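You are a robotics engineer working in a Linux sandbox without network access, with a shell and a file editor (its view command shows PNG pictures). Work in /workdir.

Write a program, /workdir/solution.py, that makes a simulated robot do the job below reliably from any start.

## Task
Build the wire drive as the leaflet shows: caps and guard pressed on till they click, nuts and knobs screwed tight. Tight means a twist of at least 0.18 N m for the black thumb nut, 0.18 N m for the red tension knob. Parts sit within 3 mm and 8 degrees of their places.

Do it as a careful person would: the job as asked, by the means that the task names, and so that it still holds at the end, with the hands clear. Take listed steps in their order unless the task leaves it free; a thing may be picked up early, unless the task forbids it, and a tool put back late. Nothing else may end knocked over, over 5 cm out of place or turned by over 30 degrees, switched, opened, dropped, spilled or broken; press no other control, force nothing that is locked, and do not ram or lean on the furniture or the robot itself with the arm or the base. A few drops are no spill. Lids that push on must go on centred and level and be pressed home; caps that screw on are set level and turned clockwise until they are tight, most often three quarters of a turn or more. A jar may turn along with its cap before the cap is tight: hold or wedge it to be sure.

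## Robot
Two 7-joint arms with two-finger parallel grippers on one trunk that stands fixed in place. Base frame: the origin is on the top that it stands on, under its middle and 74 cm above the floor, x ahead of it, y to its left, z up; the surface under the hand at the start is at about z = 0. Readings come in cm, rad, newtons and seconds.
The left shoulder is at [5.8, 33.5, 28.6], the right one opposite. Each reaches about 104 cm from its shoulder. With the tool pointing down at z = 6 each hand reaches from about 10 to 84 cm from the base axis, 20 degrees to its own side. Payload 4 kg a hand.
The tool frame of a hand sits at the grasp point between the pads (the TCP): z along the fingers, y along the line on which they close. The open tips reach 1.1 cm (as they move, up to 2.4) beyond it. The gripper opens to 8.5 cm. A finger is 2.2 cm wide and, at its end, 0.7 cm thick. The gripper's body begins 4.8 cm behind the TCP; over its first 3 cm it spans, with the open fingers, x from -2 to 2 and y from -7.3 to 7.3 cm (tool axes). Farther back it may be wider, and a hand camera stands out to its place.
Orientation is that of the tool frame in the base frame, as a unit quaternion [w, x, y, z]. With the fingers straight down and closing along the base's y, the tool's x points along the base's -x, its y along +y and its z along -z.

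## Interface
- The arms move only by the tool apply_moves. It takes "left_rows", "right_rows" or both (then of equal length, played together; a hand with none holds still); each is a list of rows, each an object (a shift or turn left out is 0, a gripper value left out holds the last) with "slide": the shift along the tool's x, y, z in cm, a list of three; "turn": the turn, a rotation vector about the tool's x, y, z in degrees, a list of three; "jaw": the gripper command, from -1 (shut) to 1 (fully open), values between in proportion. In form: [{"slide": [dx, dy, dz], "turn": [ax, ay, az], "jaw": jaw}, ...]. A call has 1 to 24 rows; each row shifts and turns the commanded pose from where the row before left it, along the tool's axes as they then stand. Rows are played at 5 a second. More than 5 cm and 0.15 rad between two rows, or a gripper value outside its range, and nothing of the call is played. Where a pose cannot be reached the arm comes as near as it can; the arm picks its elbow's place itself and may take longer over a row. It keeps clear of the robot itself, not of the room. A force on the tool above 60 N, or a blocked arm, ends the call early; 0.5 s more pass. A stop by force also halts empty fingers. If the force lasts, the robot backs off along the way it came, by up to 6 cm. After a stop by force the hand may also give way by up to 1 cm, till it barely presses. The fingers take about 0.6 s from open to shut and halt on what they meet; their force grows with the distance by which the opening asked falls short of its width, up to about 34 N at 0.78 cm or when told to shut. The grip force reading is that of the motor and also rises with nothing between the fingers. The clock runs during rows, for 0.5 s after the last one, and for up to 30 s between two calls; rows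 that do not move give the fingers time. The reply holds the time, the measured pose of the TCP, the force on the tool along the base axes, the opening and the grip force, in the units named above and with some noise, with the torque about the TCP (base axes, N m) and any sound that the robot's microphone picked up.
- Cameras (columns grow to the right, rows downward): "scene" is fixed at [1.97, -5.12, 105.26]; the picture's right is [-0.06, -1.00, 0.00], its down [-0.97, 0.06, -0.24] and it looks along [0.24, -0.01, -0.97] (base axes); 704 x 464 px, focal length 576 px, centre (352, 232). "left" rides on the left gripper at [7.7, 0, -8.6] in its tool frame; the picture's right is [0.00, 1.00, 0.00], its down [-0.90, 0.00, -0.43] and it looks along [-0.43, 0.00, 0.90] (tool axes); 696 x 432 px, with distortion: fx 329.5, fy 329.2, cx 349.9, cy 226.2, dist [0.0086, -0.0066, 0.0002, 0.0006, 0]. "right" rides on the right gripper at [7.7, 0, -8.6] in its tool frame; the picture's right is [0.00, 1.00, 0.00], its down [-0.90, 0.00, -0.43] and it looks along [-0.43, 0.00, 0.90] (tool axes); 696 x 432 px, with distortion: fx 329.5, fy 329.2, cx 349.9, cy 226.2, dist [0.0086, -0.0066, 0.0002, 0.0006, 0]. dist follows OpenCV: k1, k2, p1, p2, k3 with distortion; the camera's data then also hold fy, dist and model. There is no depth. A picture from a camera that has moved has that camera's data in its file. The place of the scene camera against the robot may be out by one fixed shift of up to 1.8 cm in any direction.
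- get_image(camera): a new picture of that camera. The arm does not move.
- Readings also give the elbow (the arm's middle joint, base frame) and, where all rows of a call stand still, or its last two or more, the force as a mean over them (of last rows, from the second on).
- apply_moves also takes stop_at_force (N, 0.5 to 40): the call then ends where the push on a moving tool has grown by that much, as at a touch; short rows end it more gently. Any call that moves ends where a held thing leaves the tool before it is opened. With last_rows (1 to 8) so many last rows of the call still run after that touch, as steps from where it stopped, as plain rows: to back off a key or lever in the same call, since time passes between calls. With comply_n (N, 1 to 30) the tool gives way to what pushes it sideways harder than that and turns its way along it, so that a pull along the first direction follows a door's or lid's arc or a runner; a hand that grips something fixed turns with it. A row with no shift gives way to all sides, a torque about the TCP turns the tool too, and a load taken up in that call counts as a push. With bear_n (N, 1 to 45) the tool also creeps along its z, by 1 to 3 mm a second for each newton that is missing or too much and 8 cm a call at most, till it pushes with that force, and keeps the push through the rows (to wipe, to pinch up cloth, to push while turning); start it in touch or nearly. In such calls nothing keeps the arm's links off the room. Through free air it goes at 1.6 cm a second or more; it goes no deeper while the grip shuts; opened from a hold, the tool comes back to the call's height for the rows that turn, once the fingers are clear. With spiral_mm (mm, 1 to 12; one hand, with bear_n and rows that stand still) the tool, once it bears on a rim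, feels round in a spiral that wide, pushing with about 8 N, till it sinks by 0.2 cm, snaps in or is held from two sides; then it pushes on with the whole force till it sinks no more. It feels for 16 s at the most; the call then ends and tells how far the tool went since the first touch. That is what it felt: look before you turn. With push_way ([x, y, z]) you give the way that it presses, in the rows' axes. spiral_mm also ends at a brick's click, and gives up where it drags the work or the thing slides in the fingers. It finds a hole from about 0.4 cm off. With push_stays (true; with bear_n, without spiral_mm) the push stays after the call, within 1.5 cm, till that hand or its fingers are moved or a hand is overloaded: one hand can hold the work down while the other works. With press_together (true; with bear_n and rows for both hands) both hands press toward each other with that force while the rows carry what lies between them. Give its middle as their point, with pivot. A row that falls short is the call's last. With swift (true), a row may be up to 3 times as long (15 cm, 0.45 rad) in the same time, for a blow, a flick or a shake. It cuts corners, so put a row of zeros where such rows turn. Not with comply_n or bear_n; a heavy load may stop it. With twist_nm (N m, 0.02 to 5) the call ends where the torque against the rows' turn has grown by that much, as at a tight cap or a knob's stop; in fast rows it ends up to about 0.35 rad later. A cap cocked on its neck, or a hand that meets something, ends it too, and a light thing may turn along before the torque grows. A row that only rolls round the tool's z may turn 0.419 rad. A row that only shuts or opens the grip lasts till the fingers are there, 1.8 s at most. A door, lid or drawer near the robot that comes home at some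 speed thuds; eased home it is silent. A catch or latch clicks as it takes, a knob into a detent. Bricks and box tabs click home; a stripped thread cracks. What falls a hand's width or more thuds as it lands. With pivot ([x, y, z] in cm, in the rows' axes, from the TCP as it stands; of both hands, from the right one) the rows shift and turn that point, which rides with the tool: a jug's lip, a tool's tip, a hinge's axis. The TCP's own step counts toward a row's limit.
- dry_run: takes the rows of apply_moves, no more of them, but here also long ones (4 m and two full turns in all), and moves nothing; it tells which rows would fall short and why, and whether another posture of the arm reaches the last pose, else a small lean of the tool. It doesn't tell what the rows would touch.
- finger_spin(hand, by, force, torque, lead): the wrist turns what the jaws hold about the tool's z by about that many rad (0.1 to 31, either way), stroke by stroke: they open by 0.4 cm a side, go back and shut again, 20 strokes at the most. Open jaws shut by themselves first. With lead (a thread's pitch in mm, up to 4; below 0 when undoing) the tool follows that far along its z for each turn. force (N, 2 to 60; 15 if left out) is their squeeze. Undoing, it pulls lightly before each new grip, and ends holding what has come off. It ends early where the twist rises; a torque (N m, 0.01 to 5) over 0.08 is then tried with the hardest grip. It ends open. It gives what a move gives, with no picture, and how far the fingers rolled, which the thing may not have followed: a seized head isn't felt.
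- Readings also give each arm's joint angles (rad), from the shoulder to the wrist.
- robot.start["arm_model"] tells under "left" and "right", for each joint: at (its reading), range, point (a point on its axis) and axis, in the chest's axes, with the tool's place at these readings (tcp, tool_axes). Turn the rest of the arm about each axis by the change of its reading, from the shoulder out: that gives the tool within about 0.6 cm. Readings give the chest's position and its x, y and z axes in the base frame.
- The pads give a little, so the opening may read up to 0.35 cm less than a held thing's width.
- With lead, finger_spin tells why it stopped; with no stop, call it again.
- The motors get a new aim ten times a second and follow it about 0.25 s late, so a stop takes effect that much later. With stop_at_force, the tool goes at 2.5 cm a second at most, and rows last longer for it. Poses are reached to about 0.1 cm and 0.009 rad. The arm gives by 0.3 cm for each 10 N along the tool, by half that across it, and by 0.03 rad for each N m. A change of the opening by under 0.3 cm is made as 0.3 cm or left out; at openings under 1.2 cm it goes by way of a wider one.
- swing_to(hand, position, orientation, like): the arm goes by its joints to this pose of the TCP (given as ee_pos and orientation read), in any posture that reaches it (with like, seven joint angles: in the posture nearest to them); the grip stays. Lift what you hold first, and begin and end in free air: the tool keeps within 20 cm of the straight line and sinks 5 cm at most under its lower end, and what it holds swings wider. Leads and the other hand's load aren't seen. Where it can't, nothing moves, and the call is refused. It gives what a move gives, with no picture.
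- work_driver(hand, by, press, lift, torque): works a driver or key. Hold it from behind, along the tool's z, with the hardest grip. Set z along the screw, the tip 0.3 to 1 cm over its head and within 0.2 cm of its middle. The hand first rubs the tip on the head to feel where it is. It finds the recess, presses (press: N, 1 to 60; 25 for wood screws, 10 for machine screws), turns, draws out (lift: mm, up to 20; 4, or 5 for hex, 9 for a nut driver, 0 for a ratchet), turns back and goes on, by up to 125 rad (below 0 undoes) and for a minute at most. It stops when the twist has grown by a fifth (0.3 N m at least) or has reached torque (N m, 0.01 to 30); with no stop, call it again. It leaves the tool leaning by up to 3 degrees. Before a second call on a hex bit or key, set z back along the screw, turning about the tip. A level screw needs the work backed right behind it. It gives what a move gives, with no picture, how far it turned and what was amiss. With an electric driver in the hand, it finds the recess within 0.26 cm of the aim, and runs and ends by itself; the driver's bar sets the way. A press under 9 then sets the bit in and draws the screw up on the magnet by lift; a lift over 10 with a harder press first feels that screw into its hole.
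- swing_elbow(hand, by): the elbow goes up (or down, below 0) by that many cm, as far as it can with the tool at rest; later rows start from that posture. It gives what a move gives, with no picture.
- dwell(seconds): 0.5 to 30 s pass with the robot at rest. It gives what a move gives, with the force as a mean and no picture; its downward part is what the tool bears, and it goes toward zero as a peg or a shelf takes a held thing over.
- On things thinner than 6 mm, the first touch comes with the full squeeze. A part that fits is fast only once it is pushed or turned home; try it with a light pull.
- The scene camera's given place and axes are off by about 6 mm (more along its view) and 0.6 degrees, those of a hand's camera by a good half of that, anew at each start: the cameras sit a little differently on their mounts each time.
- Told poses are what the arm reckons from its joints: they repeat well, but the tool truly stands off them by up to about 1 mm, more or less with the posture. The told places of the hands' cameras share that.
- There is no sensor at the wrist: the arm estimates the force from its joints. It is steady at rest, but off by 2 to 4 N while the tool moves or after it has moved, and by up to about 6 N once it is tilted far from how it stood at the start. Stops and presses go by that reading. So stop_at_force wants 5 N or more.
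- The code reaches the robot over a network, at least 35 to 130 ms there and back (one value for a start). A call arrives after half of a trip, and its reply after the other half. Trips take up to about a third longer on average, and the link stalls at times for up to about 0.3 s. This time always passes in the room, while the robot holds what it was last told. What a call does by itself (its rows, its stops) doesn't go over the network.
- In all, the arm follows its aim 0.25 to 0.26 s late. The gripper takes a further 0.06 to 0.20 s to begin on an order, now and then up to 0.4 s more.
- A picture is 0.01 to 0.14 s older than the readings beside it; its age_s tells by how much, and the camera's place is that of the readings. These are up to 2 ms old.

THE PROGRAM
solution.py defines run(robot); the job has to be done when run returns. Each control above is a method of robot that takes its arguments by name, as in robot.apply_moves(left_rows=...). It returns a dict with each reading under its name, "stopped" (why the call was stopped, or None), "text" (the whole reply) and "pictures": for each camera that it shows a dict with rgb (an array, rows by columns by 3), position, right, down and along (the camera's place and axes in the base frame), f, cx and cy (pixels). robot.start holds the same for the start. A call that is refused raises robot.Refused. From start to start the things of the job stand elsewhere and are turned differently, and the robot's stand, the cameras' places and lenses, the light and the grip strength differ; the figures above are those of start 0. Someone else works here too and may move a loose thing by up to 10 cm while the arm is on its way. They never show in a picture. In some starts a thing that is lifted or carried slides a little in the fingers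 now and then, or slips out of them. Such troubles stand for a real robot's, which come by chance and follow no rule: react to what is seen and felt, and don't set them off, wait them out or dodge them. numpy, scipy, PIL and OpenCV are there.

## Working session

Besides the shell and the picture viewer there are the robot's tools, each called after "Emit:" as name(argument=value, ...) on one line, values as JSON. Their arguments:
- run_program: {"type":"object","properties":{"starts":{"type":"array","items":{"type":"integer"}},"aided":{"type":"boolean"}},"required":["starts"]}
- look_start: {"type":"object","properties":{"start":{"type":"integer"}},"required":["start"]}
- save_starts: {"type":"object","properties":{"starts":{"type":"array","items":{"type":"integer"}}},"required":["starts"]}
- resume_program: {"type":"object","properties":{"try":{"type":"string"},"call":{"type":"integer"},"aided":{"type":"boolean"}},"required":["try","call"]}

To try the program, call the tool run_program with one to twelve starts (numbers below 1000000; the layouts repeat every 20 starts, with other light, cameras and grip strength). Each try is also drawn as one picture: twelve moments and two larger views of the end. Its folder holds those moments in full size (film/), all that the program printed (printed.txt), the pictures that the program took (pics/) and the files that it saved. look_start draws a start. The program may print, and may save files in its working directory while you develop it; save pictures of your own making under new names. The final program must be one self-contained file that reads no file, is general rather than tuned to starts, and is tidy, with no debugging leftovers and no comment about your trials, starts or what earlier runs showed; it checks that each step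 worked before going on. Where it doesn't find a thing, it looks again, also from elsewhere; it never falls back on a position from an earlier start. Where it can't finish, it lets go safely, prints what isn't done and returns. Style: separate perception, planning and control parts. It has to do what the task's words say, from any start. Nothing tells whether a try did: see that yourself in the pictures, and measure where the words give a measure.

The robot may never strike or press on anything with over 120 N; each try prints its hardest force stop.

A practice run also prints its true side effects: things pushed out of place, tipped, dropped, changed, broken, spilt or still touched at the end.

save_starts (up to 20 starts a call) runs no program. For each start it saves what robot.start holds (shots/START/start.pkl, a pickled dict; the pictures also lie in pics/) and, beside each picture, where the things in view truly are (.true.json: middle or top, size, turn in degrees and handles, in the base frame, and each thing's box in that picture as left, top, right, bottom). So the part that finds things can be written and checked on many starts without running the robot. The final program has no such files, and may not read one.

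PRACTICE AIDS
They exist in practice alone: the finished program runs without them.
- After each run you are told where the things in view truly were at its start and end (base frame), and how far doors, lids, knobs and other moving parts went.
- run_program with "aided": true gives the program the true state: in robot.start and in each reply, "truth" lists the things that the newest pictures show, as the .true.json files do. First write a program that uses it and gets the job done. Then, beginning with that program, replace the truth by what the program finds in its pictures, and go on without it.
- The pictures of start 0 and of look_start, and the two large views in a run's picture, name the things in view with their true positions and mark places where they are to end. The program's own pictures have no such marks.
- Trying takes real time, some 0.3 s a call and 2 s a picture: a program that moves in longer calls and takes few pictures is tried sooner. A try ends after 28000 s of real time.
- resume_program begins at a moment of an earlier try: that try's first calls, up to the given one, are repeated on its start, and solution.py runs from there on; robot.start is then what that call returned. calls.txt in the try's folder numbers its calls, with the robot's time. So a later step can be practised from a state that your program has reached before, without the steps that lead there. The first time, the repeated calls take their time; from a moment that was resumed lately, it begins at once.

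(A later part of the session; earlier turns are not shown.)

```bash
cd /workdir; cat src/40_detect.py src/45_bench.py src/50_reach.py
```

```text
@dataclass(eq=False)
class Sighting:
    kind: Kind
    pose: np.ndarray
    score: float = 1.0

    @property
    def middle(self):
        return carry(self.pose, self.kind.middle)

    @property
    def body(self):
        return self.kind.shape, self.pose


def fill_hull(canvas, pixels, value):
    hull = cv2.convexHull(np.int32(np.round(np.clip(pixels, -3000, 3000) * 8)))
    cv2.fillConvexPoly(canvas, hull, value, shift=3)


def covered(view, bodies, margin):
    """The pixels that the bodies take up, each grown by a margin in cm."""
    canvas = np.zeros(view.image.shape[:2], np.uint8)
    for shape, T in bodies:
        for piece in solids(shape):
            points = piece.hull()
            points = carry(T, points + margin * np.sign(points - points.mean(0)))
            if ((points - view.eye) @ view.pose[:3, 2]).min() > 0.5:
                fill_hull(canvas, view.project(points), 1)
    return canvas


class Blob:
    """A thing that stands out from the bench in a view, at a millimetre to the pixel."""
    SIZE = 110
    CODES = {paint: code for code, paint in enumerate(PAINTS, 2)}

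    def __init__(self, view, pixel, mask, blind):
        self.view, self.pixel = view, np.asarray(pixel, float)
        self.point = view.on_level(pixel, 1.3)[0]
        self.zoom = 10 * (self.point - view.eye) @ view.pose[:3, 2] / view.focal[0]
        warp = np.c_[self.zoom * np.eye(2), self.SIZE / 2 - self.zoom * self.pixel]
        size = (self.SIZE, self.SIZE)
        self.mask = cv2.warpAffine(np.float32(mask), warp, size) > 0.5
        self.open = cv2.warpAffine(blind, warp, size, borderValue=1) == 0
        tints = cv2.warpAffine(view.tints, warp, size)
        self.likeness = {paint: likeness(tints, paint) for paint in PAINTS}
        self.rim = max(1.0, 1.1 * self.zoom)
        self.whole = bool(self.open[depth_within(~self.mask) < 2 * self.rim].all())

    def draw(self, kind, T):
        """A picture of paint codes; 1 marks steel flanks, which mirror the bench."""
        canvas = np.zeros((self.SIZE, self.SIZE), np.uint8)
        eye = carry(inverse(T), self.view.eye)
        layers = sorted(kind.solids, key=lambda layer: -length(layer[1].mean(0) - eye))
        for piece, points in layers + [ring for ring in kind.rings if eye[2] > ring[0].z]:
            points = carry(T, points)
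            pixels = (self.view.project(points) - self.pixel) * self.zoom + self.SIZE / 2
            if piece.paint == "steel" and not isinstance(piece, Ring):
                fill_hull(canvas, pixels, 1)
                pixels = pixels[points[:, 2] >= points[:, 2].mean()]
            fill_hull(canvas, pixels, self.CODES[piece.paint])
        return canvas

    def score(self, kind, T):
        """From 0 to 1, how well the part's outline and paints agree with the blob."""
        canvas = self.draw(kind, T)
        drawn, painted = canvas > 0, canvas > 1
        if (self.open & painted).sum() < 0.75 * painted.sum() + 1:
            return 0.0
        excess = depth_within(~drawn)[self.mask]
        lack = (depth_within(drawn) * np.where(painted, 1, 0.25))[self.open & ~self.mask & drawn]
        wrong = np.clip(np.r_[excess, lack] / self.rim - 0.5, 0, 1).sum() / self.mask.sum()
        score = np.exp(-2.5 * wrong)
        for paint in {piece.paint for piece in kind.shape if piece.paint}:
            core = self.open & (depth_within(canvas == self.CODES[paint]) > self.rim)
            weight = 0.9 if paint == kind.paint else 0.55 * min(1, core.sum() / 8)
            score *= 1 - weight * (1 - self.likeness[paint][core].sum() / max(core.sum(), 1))
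        return float(score)

    def spot(self, kind, axes):
        """Where a part rests with these axes if its outline is centred on the blob."""
        x, y, _ = self.view.on_level(self.pixel, kind.middle[2])[0]
        moments = cv2.moments(np.uint8(self.draw(kind, kind.resting(x, y, axes)) > 0))
        off = np.array([moments["m10"], moments["m01"]]) / max(moments["m00"], 1) - self.SIZE / 2
        drawn, wanted = self.view.on_level([self.pixel + off / self.zoom, self.pixel], 1.5)
        return np.array([x, y]) + (wanted - drawn)[:2]


def depth_within(mask):
    return cv2.distanceTransform(np.uint8(mask), cv2.DIST_L2, 3)


def find_blobs(view, bodies):
    """The small things that a view shows on the bench, apart from the known bodies."""
    blind = covered(view, view.blockers, 0.45) | covered(view, bodies, 0.3)
    bare = likeness(view.tints, "table") > 0.5
    contrast = np.linalg.norm(view.tints[..., :2] - np.float32(PAINTS["table"][:2]), axis=2)
    fringe = contrast < 0.35 * cv2.dilate(contrast, np.ones((3, 3)))
    mask = np.uint8(~bare & ~fringe & (blind == 0))
    blobs = []
    for outline in cv2.findContours(mask, cv2.RETR_LIST, cv2.CHAIN_APPROX_NONE)[0]:
        if cv2.contourArea(outline, oriented=True) > -20:
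            continue
        moments = cv2.moments(outline)
        pixel = np.array([moments["m10"], moments["m01"]]) / moments["m00"]
        point = view.on_level(pixel, 1.0)[0]
        area = moments["m00"] * ((point - view.eye) @ view.pose[:3, 2] / view.focal[0]) ** 2
        if not 1.2 < area < 30 or length(point - view.eye) > 75:
            continue
        filled = cv2.drawContours(np.zeros_like(mask), [outline], 0, 1, cv2.FILLED)
        around = cv2.dilate(filled, np.ones((9, 9))) > cv2.dilate(filled, np.ones((3, 3)))
        if bare[around].mean() > 0.6:
            blobs.append(Blob(view, pixel, filled, blind))
    return blobs


def match(blobs, kind, tilt, side):
    """The likeliest sighting of a kind that rests with this tilt toward this side."""
    def score(T):
        return float(np.mean([blob.score(kind, T) for blob in blobs]))

    lean = rotation((0, np.radians(tilt), 0)) @ rotation((0, 0, np.radians(side)))
    period = 2 * np.pi if tilt % 180 else kind.period
    rests = [rotation((0, 0, yaw)) @ lean for yaw in np.arange(0, period + 0.01, 0.26)]
    poses = [kind.resting(*np.median([blob.spot(kind, axes) for blob in blobs], 0), axes)
             for axes in rests]
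    best = max((Sighting(kind, T, score(T)) for T in poses), key=lambda found: found.score)
    ways = np.diag([1, 1, 0, 0, 0, 0.6])[[0, 1, 5] if period else [0, 1]]
    for size in (0.4, 0.2, 0.1, 0.05) if best.score > 0.15 else ():
        for way in np.r_[ways, -ways]:
            T = shifted(best.pose, size * way, np.eye(3), kind.middle)
            if (better := score(T)) > best.score:
                best = Sighting(kind, T, better)
    return best


def identify(blobs, kinds):
    """The likeliest sighting of the thing that the blobs show; it stands unless it clearly lies."""
    blobs = sorted(blobs, key=lambda blob: (not blob.whole, blob.zoom))
    blobs = blobs[:min(3, max(1, sum(blob.whole for blob in blobs)))]
    kinds = [kind for kind in kinds
             if max(blob.likeness[kind.paint][blob.mask].mean() for blob in blobs) > 0.12]
    sightings = [match(blobs, kind, 0, 0) for kind in kinds]
    if all(found.score < 0.8 for found in sightings):
        for kind in kinds:
            for tilt, side in kind.falls:
                sightings.append(match(blobs, kind, tilt, side))
                sightings[-1].score *= 0.85
    return max(sightings, key=lambda found: found.score, default=None)


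def find_parts(views, bodies, kinds=KINDS, around=None, within=99.0):
    """The loose parts that the views show, the surest first."""
    groups = []
    for blob in (blob for view in views for blob in find_blobs(view, bodies)):
        if around is None or length(blob.point[:2] - around[:2]) < within:
            group = next((group for group in groups
                          if length(group[0].point - blob.point) < 2.6), None)
            if group:
                group.append(blob)
            else:
                groups.append([blob])
    sightings = [identify(group, kinds) for group in groups]
    return sorted((found for found in sightings if found and found.score > 0.35),
                  key=lambda found: -found.score)


class BenchMap:
    """Which square centimetres of the bench the views show bare, and which show paper."""
    CORNER = np.array([-5.0, -70.0])

    def __init__(self, views):
        x, y = np.meshgrid(np.arange(95.0), np.arange(140.0))
        self.points = np.stack([x + self.CORNER[0], y + self.CORNER[1], 0 * x], -1)
        self.bare = np.zeros(x.shape, bool)
        self.paper = np.zeros(x.shape, bool)
        for view in views:
            seen = view.sees(self.points.reshape(-1, 3), margin=0.5).reshape(x.shape)
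            tints = cv2.remap(view.tints, np.float32(view.project(self.points)), None,
                              cv2.INTER_LINEAR)
            self.bare |= seen & (likeness(tints, "table") > 0.5)
            self.paper |= seen & (likeness(tints, "white") > 0.5) & (tints[..., 2] > 1.1)

    def leaflet(self):
        """The leaflet as a body that leans back from its front edge, or None."""
        paper = np.uint8(self.paper & ~self.bare & (self.points[..., 0] > 25))
        paper = cv2.morphologyEx(paper, cv2.MORPH_CLOSE, np.ones((3, 3)))
        _, labels, stats, _ = cv2.connectedComponentsWithStats(paper)
        if len(stats) < 2 or stats[1:, cv2.CC_STAT_AREA].max() < 100:
            return None
        cells = self.points[labels == 1 + stats[1:, cv2.CC_STAT_AREA].argmax()]

        def front_row(yaw):
            local = cells @ rotation((0, 0, yaw))
            return local[local[:, 0] < local[:, 0].min() + 2.5]

        yaw = max(np.radians(np.arange(-40, 41)), key=lambda yaw: len(front_row(yaw)))
        low, high = front_row(yaw).min(0), front_row(yaw).max(0)
        edge = upright(0, 0, 0, yaw) @ pose((low[0] - 0.5, (low[1] + high[1]) / 2, 0),
                                            rotation((0, -np.radians(55), 0)))
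        return [Box(19, (high[1] - low[1]) / 2 + 0.7, -25, 0, 19, 0)], edge

class Bench:
    """What is known to be on the bench."""

    def __init__(self, start):
        self.fixtures = robot_feet(start)
        self.housing = None
        self.fitted = []
        self.loose = []

    def seat_pose(self, seat, z=None):
        return self.housing @ upright(seat.x, seat.y, seat.z if z is None else z)

    def fitted_bodies(self):
        return [(seat.kind.shape, self.seat_pose(seat)) for seat in self.fitted]

    def fixed_bodies(self):
        return self.fixtures + [(PINS + CASE, self.housing)] + self.fitted_bodies()

    def bodies(self, without=None):
        return self.fixed_bodies() + [part.body for part in self.loose if part is not without]

# ----------------------------------------------------------------------------
# Planning
# ----------------------------------------------------------------------------

WRIST = 30.95                   # from the TCP back to the wrist's middle
REACH = (26.5, 71.0)            # usable distances from shoulder to wrist
ROLL_LIMIT = np.radians(130)    # usable roll either side of the arm's plane


def tool_axes(heading, lean=0.0, bank=0.0):
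    """Fingers down, with the camera toward heading; a lean raises the camera."""
    level = rotation((0, 0, heading)) @ np.diag([1.0, -1.0, -1.0])
    return level @ rotation((0, lean, 0)) @ rotation((bank, 0, 0))


def tool_pose(position, heading, lean=0.0):
    return pose(position, tool_axes(heading, lean))


def heading_of(T):
    return np.arctan2(T[0, 1], -T[1, 1])


class Arm:
    """What one arm can reach, and the ways along which it gets there."""

    def __init__(self, name, start):
        model = start["arm_model"][name]
        self.name = name
        self.side = 1 if name == "left" else -1
        self.shoulder = np.array(start["chest position"]) + model["point"][0]
        self.shoulder[2] = start["chest position"][2] + model["point"][1][2]

    def to_wrist(self, T):
        return T[:3, 3] - WRIST * T[:3, 2] - self.shoulder

    def bearing(self, T):
        way = self.to_wrist(T)
        return np.arctan2(way[1], way[0])

    def roll(self, T):
        return wrapped(heading_of(T) - self.bearing(T))

    def reaches(self, T):
        return (REACH[0] <= length(self.to_wrist(T)) <= REACH[1]
                and abs(self.roll(T)) <= ROLL_LIMIT)

    def route(self, start, goal, last_joint, step=4.0, turn=0.13):
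        """Poses from start to goal that keep off the arm's inner limit and its wrist's stop."""
        roll = -self.side * last_joint
        roll += wrapped(self.roll(start) - roll)
        spin = wrapped(heading_of(goal) - heading_of(start))
        if abs(spin) > 0.5:
            swept = self.roll(goal) - roll + wrapped(self.bearing(goal) - self.bearing(start))
            spin = swept + wrapped(spin - swept)
        lean = rotation_vector(start[:3, :3].T @ rotation((0, 0, -spin)) @ goal[:3, :3])
        shift = goal[:3, 3] - start[:3, 3]
        count = int(np.ceil(max(length(shift) / step, np.hypot(spin, length(lean)) / turn, 1)))
        poses = []
        for share in np.arange(1, count) / count:
            T = pose(start[:3, 3] + share * shift,
                     rotation((0, 0, share * spin)) @ start[:3, :3] @ rotation(share * lean))
            way = self.to_wrist(T)
            needed = np.sqrt(max(REACH[0] ** 2 - way[2] ** 2, 0)) - length(way[:2])
            T[:2, 3] += max(needed, 0) * unit(way[:2])
            poses.append(T)
        return poses + [goal]
```

```bash
cd /workdir; cat src/55_grips.py src/60_hand.py src/70_build.py
```

```text
LEAST_GAP = 0.12        # between a finger and anything that it is not to touch
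TRANSIT_HEIGHT = 17.0   # of the TCP between places


@lru_cache(maxsize=None)
def gripper_probes(opening):
    """Points on the gripper, each with the room that it wants beyond the least gap."""
    points, room = [], []
    for piece in gripper_shape(opening) + [CAMERA_BODY]:
        behind = tip_reach(opening) - piece.high
        spacing, extra = (0.22, 0.0) if behind < 1 else (0.6, 0.2) if behind < 6 else (1.6, 0.7)
        points.append(piece.surface(spacing))
        room.append(np.full(len(points[-1]), extra))
    return np.concatenate(points), np.concatenate(room)


def bench_gap(tool, opening):
    points, room = gripper_probes(round(opening, 1))
    return float((points @ tool[2, :3] + tool[2, 3] - room).min())


def gap(tool, opening, bodies):
    """How far the gripper keeps from the bodies, up to 1 cm."""
    points, room = gripper_probes(round(opening, 1))
    points = carry(tool, points)
    least = 1.0
    for shape, T in bodies:
        local = carry(inverse(T), points)
        for piece in solids(shape):
            near = (local[:, 2] > piece.low - 1.7) & (local[:, 2] < piece.high + 1.7)
            least = (piece.distance(local[near]) - room[near]).min(initial=least)
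    return float(least)


@dataclass
class Grip:
    """A way to take a part: the tool's pose on it, and the pose in which the part is let go."""
    arm: Arm
    width: float
    opening: float
    tool: np.ndarray
    part: np.ndarray
    target: np.ndarray

    @property
    def place(self):
        return self.target @ inverse(self.part) @ self.tool


def lookout(tool):
    """The pose from which the hand sees what it is about to take."""
    return raised(tool @ pose((0, 0, -6.5)), 5 * np.hypot(*tool[:2, 2]))


def overhead(tool):
    return raised(tool, max(TRANSIT_HEIGHT - tool[2, 3], 0))


def roomy_opening(tool, width, bodies):
    """The opening with which the fingers best fit around a part, and the gap that is left."""
    for spare, wanted in ((1.6, 0.6), (1.0, 0.3), (0.6, -9)):
        left = gap(tool, width + spare, bodies)
        if left >= wanted:
            return width + spare, left + spare / 2


def can_work_at(arm, tool):
    return all(arm.reaches(T) for T in (tool, lookout(tool), overhead(tool)))


def way_is_clear(tool, opening, bodies):
    start = lookout(tool)
    way = [pose(tool[:3, 3] + share * (start - tool)[:3, 3], tool[:3, :3]) for share in (0.3, 0.6, 1)]
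    return all(gap(T, opening, bodies) >= LEAST_GAP for T in way + [overhead(start), overhead(tool)])


def arms_for(arms, point):
    """The arms that may take a thing at this point, the nearer one first."""
    return sorted((arm for arm in arms if arm.side * point[1] > -12),
                  key=lambda arm: -arm.side * point[1])


def fitting_grips(bench, arms, part, seat):
    """Grips from straight above with which a standing part can go onto its seat, best first."""
    if tilt_of(part.pose) > 0.1:
        return
    hold, bodies = part.kind.holds[0], bench.bodies(without=part)
    position = part.pose[:3, 3] + UP * (seat.tips + tip_reach(hold.width))
    target = bench.seat_pose(seat, seat.release)
    across = np.radians(seat.closing) + np.pi / 2
    choices = []
    for arm in arms_for(arms, position):
        heading = min((yaw_of(target) + across + turn for turn in (0, np.pi)),
                      key=lambda heading: abs(arm.roll(tool_pose(target[:3, 3], heading))))
        for turn in np.arange(0, 2 * np.pi - 0.01, part.kind.period or np.pi / 12):
            tool = tool_pose(position, yaw_of(part.pose) + across + turn)
            if can_work_at(arm, tool):
                opening, room = roomy_opening(tool, hold.width, bodies)
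                spin = upright(0, 0, 0, heading - yaw_of(target) - across - turn)
                if room - (opening - hold.width) / 2 >= LEAST_GAP:
                    cost = 0.3 * abs(arm.roll(tool)) - room - 0.03 * arm.side * position[1]
                    choices.append((cost, Grip(arm, hold.width, opening, tool, part.pose, target @ spin)))
    for _, grip in sorted(choices, key=lambda choice: choice[0]):
        if way_is_clear(grip.tool, grip.opening, bodies):
            yield grip


def contact_length(tool, hold, part):
    """How much of a hold's stretch lies between the pads."""
    heights = np.linspace(hold.low, hold.high, 30)
    x, _, z = carry(inverse(tool) @ part.pose, heights[:, None] * UP).T
    depth = tip_reach(hold.width) - z
    return (hold.high - hold.low) * np.mean((np.abs(x) < 1.0) & (depth > 0.05) & (depth < 3.5))


def headings_for(part, hold):
    """The headings at which the jaws close level and square on a hold."""
    axis = part.pose[:3, 2]
    if hold.across:
        way = part.pose[:3, :3] @ hold.across
        return np.arctan2(way[1], way[0]) + np.array([1, -1]) * np.pi / 2 if abs(way[2]) < 0.15 else []
    if abs(axis[2]) > 0.95:
        return np.arange(24) * np.pi / 12
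    return np.arctan2(axis[1], axis[0]) + np.array([0, np.pi])


def tools_on(part, hold, axes):
    """Tool poses with these axes whose pads lie on a hold, the firmest first."""
    middle = carry(part.pose, UP * max((hold.low + hold.high) / 2, hold.high - 0.7))
    tools = [(pose(middle - axes @ (aside, 0, tip_reach(hold.width) - depth), axes), aside)
             for depth in (-0.1, 0.05, 0.25, 0.45, 0.7) for aside in (0, 0.35, -0.35, 0.65, -0.65)]
    rated = [(contact_length(tool, hold, part), aside, tool) for tool, aside in tools]
    rated.sort(key=lambda item: 0.4 * abs(item[1]) - min(item[0], 1.2))
    return [tool for contact, _, tool in rated if contact >= 0.45]


def free_spots(bench, arm, part):
    """Places on bare bench where an arm can put a part down and take it again, nearest first."""
    points = bench.map.points.reshape(-1, 3)
    wide = cv2.erode(np.uint8(bench.map.bare), np.ones((7, 7))).reshape(-1) > 0
    span = np.linalg.norm(points[:, :2] - arm.shoulder[:2], axis=1)
    points = points[wide & (span > 33) & (span < 52) & (points[:, 0] > 18)
                    & (arm.side * points[:, 1] > 5) & (np.abs(points[:, 1]) < 52)
                    & (points[:, 0] % 3 == 0) & (points[:, 1] % 3 == 0)]
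    room = np.minimum(distance_to(points + UP, bench.bodies(without=part)), 7)
    cost = np.linalg.norm(points - part.middle, axis=1) - 6 * room
    return [points[k] for k in np.argsort(cost) if room[k] > 4.5][:8]


def shifting_grips(bench, arms, part):
    """Grips that bring a part to a free spot, standing or at least nearer to standing."""
    bodies = bench.bodies(without=part)
    leans = np.radians(np.arange(-45, 56, 5))
    choices = []
    for arm in arms_for(arms, part.middle):
        for hold in part.kind.holds:
            for heading in headings_for(part, hold):
                forward = rotation((0, 0, heading))[:, 0]
                tipped = np.arctan2(part.pose[:3, 2] @ forward, part.pose[2, 2])
                turns = [(tipped, 0), (0, 3)] if abs(tipped) < 2.2 else [
                    (k * (abs(tipped) - np.pi / 2), 0) for k in (1, -1)] + [(0, 3)]
                for turn, penalty in turns if abs(tipped) > 0.1 else turns[:1]:
                    choices += [(penalty + max(abs(lean - 0.1), abs(lean + turn - 0.1))
                                 - 0.01 * arm.side * part.middle[1], arm, hold, heading, lean, turn)
                                for lean in leans if -0.9 < lean + turn < 1.15]
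    spots = {arm: free_spots(bench, arm, part) for arm in arms}
    for _, arm, hold, heading, lean, turn in sorted(choices, key=lambda choice: choice[0]):
        axes = tool_axes(heading, lean)
        if not can_work_at(arm, pose(part.middle + 2 * UP, axes)):
            continue
        rest = tool_axes(0, lean + turn) @ axes.T @ part.pose[:3, :3]
        for tool in tools_on(part, hold, axes):
            grip = Grip(arm, hold.width, hold.width, tool, part.pose, part.kind.resting(0, 0, rest))
            if (min(bench_gap(T, hold.width) for T in (tool, grip.place)) >= 0.25
                    and gap(tool, hold.width + 0.5, [part.body]) >= 0.1):
                break
        else:
            continue
        grip.opening, room = roomy_opening(tool, hold.width, bodies)
        if room < 0.5 or not can_work_at(arm, tool) or not way_is_clear(tool, grip.opening, bodies):
            continue
        for x, y, _ in spots[arm]:
            outward = np.arctan2(y - arm.shoulder[1], x - arm.shoulder[0])
            for roll in np.radians([90, -90, 60, -60, 30, -30, 0]):
                grip.target = part.kind.resting(x, y, rotation((0, 0, outward + roll)) @ rest)
                if (can_work_at(arm, grip.place) and gap(grip.place, hold.width + 2, bodies) > 0.8
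                        and way_is_clear(grip.place, hold.width + 2, bodies)):
                    yield grip
                    break
            else:
                continue
            break

# ----------------------------------------------------------------------------
# Control
# ----------------------------------------------------------------------------

FULL_OPENING = 8.53


class Trouble(Exception):
    """A step did not work."""


class Link:
    """Calls the robot and keeps its latest readings."""

    def __init__(self, robot):
        self.robot = robot
        self.readings = robot.start

    def call(self, name, **arguments):
        try:
            self.readings = getattr(self.robot, name)(**arguments)
        except self.robot.Refused as refusal:
            raise Trouble(f"{name} was refused: {refusal}") from refusal
        return self.readings

    def picture(self, camera):
        return self.robot.get_image(camera=camera)["pictures"][camera]


class Hand:
    """Moves one arm and its gripper; aim is the pose last commanded."""

    def __init__(self, link, name):
        self.link = link
        self.name = name
        self.arm = Arm(name, link.robot.start)
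        self.aim = self.pose
        self.mount = np.zeros(6)

    def reading(self, name):
        return self.link.readings[f"{self.name}_{name}"]

    @property
    def pose(self):
        w, x, y, z = self.reading("orientation")
        return pose(self.reading("ee_pos"), Rotation.from_quat([x, y, z, w]).as_matrix())

    @property
    def opening(self):
        return self.reading("gripper_width")

    def rows_through(self, poses):
        rows = []
        for T in poses:
            step = inverse(self.aim) @ T
            turn = rotation_vector(step[:3, :3])
            count = int(np.ceil(max(length(step[:3, 3]) / 4.9, length(turn) / 0.148, 1)))
            for k in range(count):
                slide = rotation(-turn * k / count) @ step[:3, 3] / count
                rows.append({"slide": slide.tolist(), "turn": np.degrees(turn / count).tolist()})
            self.aim = T
        return rows

    def play(self, rows, **options):
        """Plays rows; returns why they were stopped, or None."""
        for first in range(0, len(rows), 24):
            reply = self.link.call("apply_moves", **{f"{self.name}_rows": rows[first:first + 24]},
                                   **options)
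            if reply["stopped"]:
                self.aim = self.pose
                return reply["stopped"]
        return None

    def route(self, *goals):
        poses = [self.aim]
        last_joint = self.reading("joint angles")[6]
        for goal in goals:
            leg = self.arm.route(poses[-1], goal, last_joint)
            for before, after in zip(poses[-1:] + leg, leg):
                last_joint -= self.arm.side * wrapped(self.arm.roll(after) - self.arm.roll(before))
            poses += leg
        return poses[1:]

    def arrived(self):
        miss = inverse(self.aim) @ self.pose
        return length(miss[:3, 3]) < 0.5 and length(rotation_vector(miss[:3, :3])) < 0.04

    def move(self, *goals, opening=None):
        """Moves through free air by way of the goals."""
        rows = self.rows_through(self.route(*goals))
        if opening is not None:
            rows[0]["jaw"] = jaw_for(opening)
        stop = self.play(rows)
        if stop or not self.arrived():
            self.aim = self.pose
            raise Trouble(f"the {self.name} hand did not arrive ({stop or 'out of reach'})")
        self.aim = between(self.aim, self.pose, 0.5)

    def creep(self, goal, force=6.0, step=0.25):
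        """Goes straight to the goal unless it touches something; tells whether it did."""
        count = int(np.ceil(max(length((goal - self.aim)[:3, 3]) / step, 1)))
        way = [between(self.aim, goal, (k + 1) / count) for k in range(count)]
        return self.play(self.rows_through(way), stop_at_force=force) is not None

    def shut(self):
        self.play([{"jaw": -1.0}])

    def set_opening(self, opening):
        self.play([{"jaw": jaw_for(opening)}])

    def look(self):
        return View(self.link.picture(self.name), self.mount,
                    [(gripper_shape(self.opening), self.pose)])


def jaw_for(opening):
    return float(np.clip(2 * opening / FULL_OPENING - 1, -1, 1))


def move_together(hands, goals):
    """Moves both hands at once, each on its own side."""
    plans = [hand.rows_through(hand.route(goal)) for hand, goal in zip(hands, goals)]
    count = max(len(rows) for rows in plans)
    plans = [rows + [{}] * (count - len(rows)) for rows in plans]
    for first in range(0, count, 24):
        rows = {f"{hand.name}_rows": plan[first:first + 24] for hand, plan in zip(hands, plans)}
        if hands[0].link.call("apply_moves", **rows)["stopped"]:
            break
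    for hand, goal in zip(hands, goals):
        if not hand.arrived():
            hand.aim = hand.pose
            hand.move(goal)


class Builder:
    """Does the job step by step."""

    def __init__(self, robot):
        self.link = Link(robot)
        self.hands = {name: Hand(self.link, name) for name in ("left", "right")}
        self.arms = [hand.arm for hand in self.hands.values()]
        self.bench = Bench(robot.start)

    def parking(self, hand):
        return tool_pose((44, 46 * hand.arm.side, 34), 0)

    def take_turn(self, arm):
        """The hand of this arm, once the other one is out of its way."""
        for hand in self.hands.values():
            if hand.arm is not arm and length((hand.aim - self.parking(hand))[:3, 3]) > 1:
                hand.move(overhead(hand.aim), self.parking(hand))
        return self.hands[arm.name]

    def survey(self):
        hands = list(self.hands.values())
        views = {hand: [] for hand in hands}
        for x, y in ((26, 30), (50, 22), (44, 46)):
            move_together(hands, [tool_pose((x, y * hand.arm.side, 34), 0) for hand in hands])
            for hand in hands:
                views[hand].append(hand.look())
        return views

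    def get_bearings(self):
        views = self.survey()
        housing, agreed = locate_housing([own[1] for own in views.values()])
        for hand in self.hands.values():
            self.take_turn(hand.arm)
            bearing = hand.arm.bearing(tool_pose(housing[:3, 3], 0))
            for roll, height in ((80, 17), (0, 26), (-80, 17)):
                heading = bearing + hand.arm.side * np.radians(roll)
                spot = upright(*housing[:2, 3], height, heading) @ (-2, 0, 0, 1)
                hand.move(tool_pose(spot[:3], heading))
                views[hand].append(hand.look())
        self.bench.housing, mounts = calibrate(list(views.values()), housing)
        for hand, mount in zip(views, mounts):
            hand.mount = mount
        views = [view for own in views.values() for view in own]
        self.bench.map = BenchMap(views)
        self.bench.loose = find_parts(views, self.bench.fixed_bodies())
        leaflet = self.bench.map.leaflet()
        if leaflet:
            self.bench.fixtures.append(leaflet)
```

```bash
cd /workdir; cat dev/t_state.py dev/t_b.py dev/t_c.py dev/core.py dev/v9.py dev/v12.py dev/p1.py
```

```text
import pickle,os
def dump(b,name='state.pkl'):
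    K=KINDS
    pickle.dump(dict(housing=b.bench.housing,mounts={n:h.mount for n,h in b.hands.items()},bare=b.bench.map.bare,paper=b.bench.map.paper,
      loose=[(K.index(p.kind),p.pose,p.score) for p in b.bench.loose],fitted=[SEATS.index(s) for s in b.bench.fitted]),open(name,'wb'))
def load(b,name):
    d=pickle.load(open(name,'rb')); B=b.bench
    B.housing=d['housing']; B.map=BenchMap([]); B.map.bare=d['bare']; B.map.paper=d['paper']
    for n,m in d['mounts'].items(): b.hands[n].mount=m
    B.loose=[Sighting(KINDS[k],T,s) for k,T,s in d['loose']]; B.fitted=[SEATS[i] for i in d['fitted']]
    L=B.map.leaflet()
    if L: B.fixtures.append(L)
LOG=[]
def say(*a): print(*a,flush=True)
def tell(h,tag):
    r=h.link.readings; t=r['text']
    extra=[l for l in t.split('\n') if not l.startswith(('left_','right_','clock','chest','left joints','right joints'))]
    say('  ',tag,'z %.2f'%h.pose[2,3],'miss',(h.pose-h.aim)[:3,3],'w %.2f'%h.opening,'F',h.reading('contact_force'),'M',h.reading('moment'),'|',' '.join(extra).replace('the force on the tool changed by as much as was asked','FORCE').split('; the commanded pose')[0][:400])
def look(h,tag,**k):
    p=h.link.picture(h.name); LOG.append(dict(tag=tag,hand=h.name,pic=p,pose=h.pose,opening=h.opening,mount=h.mount,**k)); pickle.dump(LOG,open('log.pkl','wb'))
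    return View(p,h.mount,[(gripper_shape(h.opening),h.pose)])
def choose(b,seat):
    for part in [p for p in b.bench.loose if p.kind is seat.kind]:
        g=next(fitting_grips(b.bench,b.arms,part,seat),None)
        if g: return part,g,True
    for part in [p for p in b.bench.loose if p.kind is seat.kind]:
        g=next(shifting_grips(b.bench,b.arms,part),None)
        if g: return part,g,False
def take(b,part,g):
    h=b.take_turn(g.arm)
    h.move(overhead(h.aim),overhead(lookout(g.tool)),lookout(g.tool),opening=g.opening)
    v=look(h,'look',kind=KINDS.index(part.kind),guess=part.pose)
    T,a=fit_edges([v],part.kind.shape,part.pose,(.4,.4,1e-4,1e-4,1e-4,.15 if part.kind.period or tilt_of(part.pose)>.1 else 1e-4),b.bench.bodies(part),(8,5,3,2,1.5),middle=part.kind.middle)
    say('  seen',(T-part.pose)[:3,3],'%.1f'%np.degrees(length(rotation_vector(T[:3,:3].T@part.pose[:3,:3]))),'agree %.2f'%a,'open',g.opening)
    g.tool=T@inverse(g.part)@g.tool; g.part=T
    if h.creep(g.tool,8,.5): say('  TOUCH')
    tell(h,'down')
    h.shut(); tell(h,'shut')
    held=inverse(h.pose)@T; held[1,3]-=carry(held,part.kind.middle)[1]
    b.bench.loose.remove(part)
    return h,held
def in_hand(h,v,kind,held,others=()):
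    P,a=fit_edges([v],kind.shape,h.pose@held,(.3,.1,.05,.01,.02,.05 if kind.period else 1e-4),others,(8,5,3,2,1.5),axes=h.pose[:3,:3],middle=kind.middle)
    new=inverse(h.pose)@P
    say('  held',new[:3,3],'change',(new-held)[:3,3],np.degrees(rotation_vector(new[:3,:3]@held[:3,:3].T)),'agree %.2f'%a)
    return new
def hover(b,h,seat,g,held):
    B=b.bench; spin=inverse(B.seat_pose(seat,seat.release))@g.target
    if not seat.kind.period: spin=upright(0,0,0,heading_of(g.place)-heading_of(B.seat_pose(seat)@inverse(held)))
    hov=B.seat_pose(seat,max(seat.entry,2.3)+.8)@spin@inverse(held)
    h.move(overhead(h.aim),overhead(hov),hov)
    v=look(h,'hover',seat=SEATS.index(seat),held=held,housing=B.housing)
    held=in_hand(h,v,seat.kind,held)
    Hs,a=find_housing(v,B.housing,B.fitted_bodies()+[(seat.kind.shape,h.pose@held)],limit=.2)
    say('  housing',(Hs-B.housing)[:3,3],'%.2f'%np.degrees(yaw_of(Hs)-yaw_of(B.housing)),'agree %.2f'%a)
    def at(z):
        T=Hs@upright(seat.x,seat.y,z)@spin@inverse(held)
        return T
    def where(): return (inverse(Hs@upright(seat.x,seat.y))@h.pose@held)[:3,3]
    return at,where
def install(b,seat):
    while True:
        part,g,direct=choose(b,seat)
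        say(seat.kind.name,seat.x,g.arm.name,'direct' if direct else 'shift',part.middle,'call',b.link.count)
        h,held=take(b,part,g)
        if direct: break
        pl=g.target@inverse(held)
        h.move(overhead(h.aim),overhead(pl),raised(pl,1.5))
        v=look(h,'carry',kind=KINDS.index(part.kind),held=held); held=in_hand(h,v,part.kind,held)
        pl=g.target@inverse(held); h.creep(raised(pl,-.3),5,.15); tell(h,'set down'); say('  ',(h.pose@held)[:3,3])
        h.set_opening(g.width+1.5); h.move(lookout(h.aim))
        b.bench.loose.append(Sighting(part.kind,g.target))
    at,where=hover(b,h,seat,g,held)
    h.move(at(seat.entry+.3)); say('  above',where())
    t=h.creep(at(seat.release-(.3 if seat.release==seat.z else 0)),6,.2); tell(h,'lower'); say('  touch',t,where(),'call',b.link.count)
    return h,at,where
def finish(b,h,seat):
    h.set_opening(seat.kind.holds[0].width+.5); tell(h,'open')
    h.move(raised(h.aim,5)); b.bench.fitted.append(seat); look(h,'after',seat=SEATS.index(seat))
_call=Link.call
def call(self,name,**k):
    self.count+=1; return _call(self,name,**k)
Link.call=call; Link.count=0
_pic=Link.picture
def picture(self,c):
    self.count+=1; return _pic(self,c)
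Link.picture=picture
def run(robot):
    np.set_printoptions(precision=2,suppress=True,linewidth=170)
    b=Builder(robot); load(b,'/workdir/runs/015_start0/state.pkl'); B=b.bench
    h=b.hands['right']; say(h.reading('moment'),h.opening); h.shut(); say(h.reading('moment'),h.opening,h.reading('finger_force'))
    y0=heading_of(h.pose); out=[]
    for k in range(24):
        s=h.play([{'turn':[0,0,1.5]}]); t=h.link.readings['text']
        out.append('%.1f/%.1f:%.2f%s'%(1.5*(k+1),np.degrees(wrapped(y0-heading_of(h.pose))),h.reading('moment')[2],' '+t[t.index('heard'):][:30] if 'heard' in t else ''))
    say(' '.join(out)); out=[]
    for k in range(24):
        s=h.play([{'turn':[0,0,-1.5]}]); t=h.link.readings['text']
        out.append('%.1f:%.2f%s'%(np.degrees(wrapped(y0-heading_of(h.pose))),h.reading('moment')[2],' '+t[t.index('heard'):][:30] if 'heard' in t else ''))
    say(' '.join(out))
import glob,pickle,json,sys,os
def _load(g):
    for f in sorted(glob.glob('/workdir/src/*.py')): exec(compile(open(f).read(),f,'exec'),g)
_load(globals())
np.set_printoptions(precision=3,suppress=True,linewidth=170)
def loadpic(f):
    p=json.load(open(f[:-4]+'.json')); p['rgb']=cv2.imread(f)[:,:,::-1]; return p
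def overlay(view,items,centre=None,r=60,size=400,others=()):
    "items: (shape,T)"
    c=view.project(items[0][1][:3,3]+[0,0,.8]) if centre is None else view.project(centre)
    k=size/(2*r); M=np.array([[k,0,size/2-k*c[0]],[0,k,size/2-k*c[1]]])
    im=cv2.warpAffine(np.clip(view.image,0,255).astype(np.uint8)[:,:,::-1].copy(),M,(size,size),flags=cv2.INTER_CUBIC)
    for sh,T in items:
        e=Edges(view,sh,T,others)
        for p in e.place(T)[0] if len(e) else []:
            q=(p-c)*k+size/2; cv2.circle(im,(int(q[0]*8),int(q[1]*8)),8,(255,0,255),-1,cv2.LINE_AA,3)
    return im
def sheet(ims,n,f='/workdir/view/a.png'):
    ims=list(ims)
    while len(ims)%n: ims.append(ims[0]*0)
    cv2.imwrite(f,np.vstack([np.hstack(ims[i:i+n]) for i in range(0,len(ims),n)]))
def fit_params(views,make,x0,reaches=(5,3,2,1.5),sig=None,others=()):
    "make(x)->(shape,T); fits free shape parameters by moving the edge samples numerically"
    x=np.array(x0,float)+np.random.default_rng(0).uniform(.001,.004,len(x0)); sig=np.ones(len(x)) if sig is None else np.array(sig,float)
    def raw(v,x,ref):
        sh,T=make(x); eye=carry(inverse(T),v.eye); out=[]
        for piece,rp in zip(sh,ref):
            for (p,w),(q,_) in zip(piece.edges(eye,.15),rp.edges(eye,.15)):
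                if len(p)!=len(q): return None
                out.append(p)
        return carry(T,np.concatenate(out))
    for reach in reaches:
        sh,T=make(x); J=[];r=[];W=[]
        for v in views:
            e=Edges(v,sh,T,others)
            if not len(e): continue
            e.measure(T,reach); allp=raw(v,x,sh); P=carry(T,e.points)
            idx=np.linalg.norm(allp[None]-P[:,None],axis=2).argmin(1); j=[]
            for k in range(len(x)):
                for h in (1e-4,-1e-4):
                    y=x.copy(); y[k]+=h; q=raw(v,y,sh)
                    if q is not None and len(q)==len(allp): break
                j.append(((v.project(q[idx])-v.project(allp[idx]))*e.normals).sum(1)/h)
            J.append(np.array(j).T); r.append(e.misfit(T)); W.append(e.weights)
        J=np.vstack(J); r=np.concatenate(r); W=np.concatenate(W); d=np.zeros(len(x))
        for _ in range(10):
            w=W/(1+((r+J@d)/(.25*reach))**2)
            d=-np.linalg.solve(J.T@(J*w[:,None])+np.diag(1/sig**2),J.T@(w*r)+(x-x0)/sig**2)
        x=x+d
    return x,np.median(abs(r+J@d)[W>0])
exec(open('/workdir/dev/core.py').read())
import time,collections
ims=[]
for s in map(int,sys.argv[1:] or range(4)):
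    log=pickle.load(open(f'runs/006_start{s}/log.pkl','rb'))
    V=[View(e[2],blockers=[(gripper_shape(e[4]),e[3])]) for e in log[:6]]
    H,a=locate_housing(V[2:4]); H[2,3]=4.4; t=time.time()
    r=calibrate([V[0::2],V[1::2]],H)
    if r: H=r[0]
    print('cal',r and r[1])
    F=find_parts(V,[(CASE+PINS,H)]+robot_feet(pickle.load(open(f'shots/{s}/start.pkl','rb'))))
    print('start',s,len(F),round(time.time()-t,1),' | '.join(f"{g.kind.name}{'*' if tilt_of(g.pose)>.5 else ''} {g.score:.2f}" for g in F))
    m=BenchMap(V); L=m.leaflet(); print(L[0][0].half_y,L[1][:3,3],np.degrees(yaw_of(L[1])))
    ims.append(cv2.resize(np.uint8(np.stack([m.paper&~m.bare,m.bare,m.paper],2)*255),None,fx=3,fy=3,interpolation=0))
sheet(ims,4)
exec(open('/workdir/dev/core.py').read())
L=pickle.load(open(sys.argv[1]+'/log.pkl','rb'))
print([(i,e['tag']) for i,e in enumerate(L)])
sheet([cv2.resize(L[int(i)]['pic']['rgb'][40:340,170:530,::-1],None,fx=1.25,fy=1.25,interpolation=2) for i in sys.argv[2:]],3)
exec(open('/workdir/dev/core.py').read()); exec(open('/workdir/dev/t_state.py').read())
import time,types
st=pickle.load(open('shots/0/start.pkl','rb'))
b=Builder(types.SimpleNamespace(start=st)); load(b,'runs/012_start0/state.pkl')
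def lean_of(T): return np.degrees(np.arctan2(T[2,0],-T[2,2]))
for p in b.bench.loose:
    t=time.time(); seat=next(s for s in SEATS if s.kind is p.kind)
    g=next(fitting_grips(b.bench,b.arms,p,seat),None); d=g is not None
    g=g or next(shifting_grips(b.bench,b.arms,p),None)
    print(p.kind.name,p.middle,d,'%.1fs'%(time.time()-t),g and (g.arm.name,round(np.degrees(heading_of(g.tool))),round(lean_of(g.tool)),round(lean_of(g.place)),g.opening,g.target[:3,3],round(contact_length(g.tool,p.kind.holds[0],p),2),round(bench_gap(g.tool,g.width),2)))
```

View /workdir/start0/pics/000_scene.png

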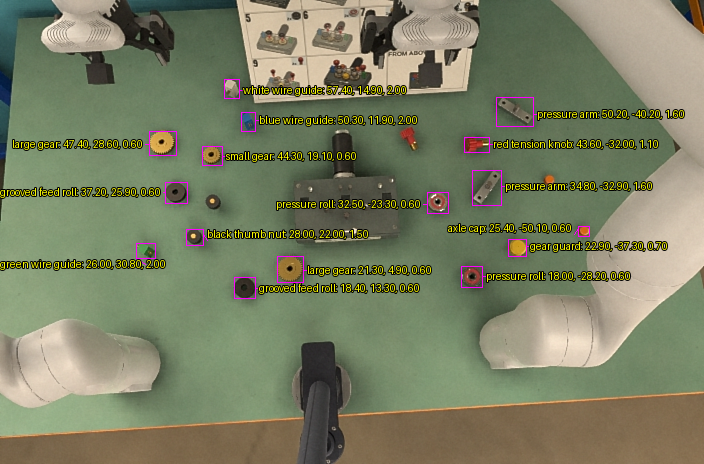

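```bash
cd /workdir; ls runs/015_start0 runs/015_start0/film | head -40; cat runs/015_start0/printed.txt | cut -c1-330 | tail -40; cat runs/015_start0/calls.txt | tail -5 | cut -c1-200
```

```text
runs/015_start0:
calls.txt
film
film.png
log.pkl
pics
printed.txt
solution.py
state.pkl

runs/015_start0/film:
00_453s.png
01_478s.png
02_504s.png
03_531s.png
04_599s.png
05_659s.png
06_712s.png
07_751s.png
08_820s.png
09_879s.png
10_933s.png
11_934s.png
fingers rolled: 8.308
strokes: 5
stopped: the twist at the wrist rose to the torque asked for
['stopped', 'text', 'clock', 'left_ee_pos', 'left_orientation', 'left_contact_force', 'left_mean force', 'left_moment', 'left_gripper_width', 'left_finger_force', 'left_joint angles', 'left_elbow', 'right_ee_pos', 'right_orientation', 'right_contact_force', 'right_mean force', 'right_moment', 'right_gripper_width', 'right_finger
red tension knob -6.3 right shift [ 45.1 -19.3   1.1] call 61
  seen [ 0.1   0.04 -0.  ] 0.9 agree 0.75 open 3.5
   down z 3.16 miss [-0.05 -0.1  -0.09] w 3.49 F [1.0, -0.3, -0.5] M [0.14, -0.05, 0.06] | 
   shut z 3.16 miss [-0.05 -0.11 -0.09] w 2.52 F [1.0, -0.3, -0.5] M [0.13, -0.05, 0.05] | 
  held [-3.1  -0.06  3.37] change [-0.02 -0.06  0.01] [0.09 0.76 0.  ] agree 0.66
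   set down z 4.30 miss [0. 0. 0.] w 2.52 F [1.0, -2.6, -3.0] M [0.61, -0.11, 0.24] | stopped in row 12 (right hand): FORCE
   [ 48.   -24.07   0.02]
red tension knob -6.3 right direct [ 48.   -24.     2.09] call 71
  seen [ 0.04 -0.11  0.  ] 0.0 agree 0.79 open 4.1
   down z 5.40 miss [-0.01 -0.01 -0.01] w 3.96 F [1.3, 0.0, -1.3] M [0.11, 0.12, 0.05] | 
   shut z 5.41 miss [-0.01 -0.02  0.  ] w 2.48 F [1.3, -0.1, -1.3] M [0.11, 0.13, 0.04] | 
  held [ 0.03 -0.07  5.42] change [-0.   -0.06  0.01] [ 0.22 -1.69  0.  ] agree 0.61
  housing [0.01 0.02 0.01] 0.02 agree 0.89
  above [0.01 0.03 2.29]
   lower z 11.60 miss [0. 0. 0.] w 2.48 F [0.5, 0.1, -2.4] M [0.01, 0.01, 0.15] | stopped in row 5 (right hand): FORCE
  touch True [-0.05  0.    1.77] call 79
   spin 1.70 z 11.53 miss [0. 0. 0.] w 3.72 F [1.8, -1.8, 0.1] M [0.2, 0.19, 0.11] | fingers rolled: 16.93 strokes: 6
   spin 1.64 z 11.47 miss [0. 0. 0.] w 3.72 F [1.8, -0.9, -0.3] M [0.01, 0.26, -0.04] | fingers rolled: 12.392 strokes: 5
   spin 1.52 z 11.35 miss [0. 0. 0.] w 3.64 F [2.1, 0.3, -2.0] M [0.01, 0.24, 0.0] | fingers rolled: 8.308 strokes: 5 stopped: the twist at the wrist rose to the torque asked for
1.508, 0.016, 1.415, 0.316]
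left_elbow: [14.09, 36.9, 69.7]
right_ee_pos: [34.78, 0.29, 11.35]
right_orientation: [-0.011, 0.886, -0.463, 0.005]
right_contact_force: [2.1, 0.3, -2.0]
right_mean force: [2.01, 0.35, -1.96]
right_moment: [0.01, 0.24, 0.0]
right_gripper_width: 3.64
right_finger_force: 0.0
right_joint angles: [1.121, 0.546, 0.375, 1.85, -0.272, 0.77, -1.564]
right_elbow: [16.1, -13.4, 64.39]
chest position: [-0.01, 0.0, 28.57]
chest axes: [[1.0, 0.0, 0.0], [0.0, 1.0, 0.0], [0.0, 0.0, 1.0]]
fingers rolled: 8.308
strokes: 5
stopped: the twist at the wrist rose to the torque asked for
['stopped', 'text', 'clock', 'left_ee_pos', 'left_orientation', 'left_contact_force', 'left_mean force', 'left_moment', 'left_gripper_width', 'left_finger_force', 'left_joint angles', 'left_elbow', 'right_ee_pos', 'right_orientation', 'right_contact_force', 'right_mean force', 'right_moment', 'right_gripper_width', 'right_finger
315 879.5 s get_image
316 932.6 s finger_spin
317 932.7 s get_image
318 933.8 s apply_moves
319 933.9 s get_image
```

```bash
cd /workdir; grep -h -i "heard\|left the tool" runs/0*/printed.txt | cut -c1-420 | sort | uniq | head -20; ls runs/015_start0/pics | head; cat runs/015_start0/pics/$(ls runs/015_start0/pics | grep json | head -1); cat dev/seats.py
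```

```text
   push 1.25 z 9.43 miss [ 0.02 -0.01  0.67] w 0.00 F [-0.5, -3.5, 18.6] M [-0.23, 0.15, 0.16] | heard: snap
   push 2.46 z 9.56 miss [-0.01  0.01  0.57] w 1.68 F [-0.6, -1.3, 13.0] M [0.05, 0.48, 0.07] | heard: snap
8.8 0.0 23.8 stopped in row 1 (left hand): the held thing left the tool; the commanded pose is now the measured one
<run_path>.Trouble: the left hand did not arrive (stopped in row 5 (left hand): the held thing left the tool; the commanded pose is now the measured one)
279_right.json
279_right.png
281_right.json
281_right.png
285_right.json
285_right.png
290_right.json
290_right.png
292_right.json
292_right.png
{"position": [39.83, -20.35, 28.3], "right": [-0.2011, -0.9795, 0.0046], "down": [-0.8878, 0.1842, 0.4218], "along": [-0.414, 0.0807, -0.9067], "f": 329.5, "cx": 349.9, "cy": 226.2, "fy": 329.2, "dist": [0.0086, -0.0066, 0.0002, 0.0006, 0], "model": "radial", "age_s": 0.026}exec(open('/workdir/dev/core.py').read())
b=Bench(pickle.load(open('shots/0/start.pkl','rb'))); b.fixtures=[]; b.housing=upright(0,0,4.4,0)
for seat in SEATS:
    h=seat.kind.holds[0]; out=[]
    angles=[90] if h.across else range(0,180,10)
    for a in angles:
        row=[]
        for tipz in np.arange(max(seat.z+h.low+.2,.2),seat.z+h.high+.8,.1):
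            T=tool_pose((seat.x,seat.y,4.4+tipz+tip_reach(h.width)),np.radians(a+90))
            g=min(gap(T,h.width+k,b.fixed_bodies()) for k in (0,.5))
            if g>.15: out.append((round(tipz-seat.z,2),a,round(g,2))); break
    lo=min(o[0] for o in out)
    print(seat.kind.name,seat.x,[(float(o[0]),o[1],o[2]) for o in out if o[0]<lo+.35][:12])
    b.fitted.append(seat)
```

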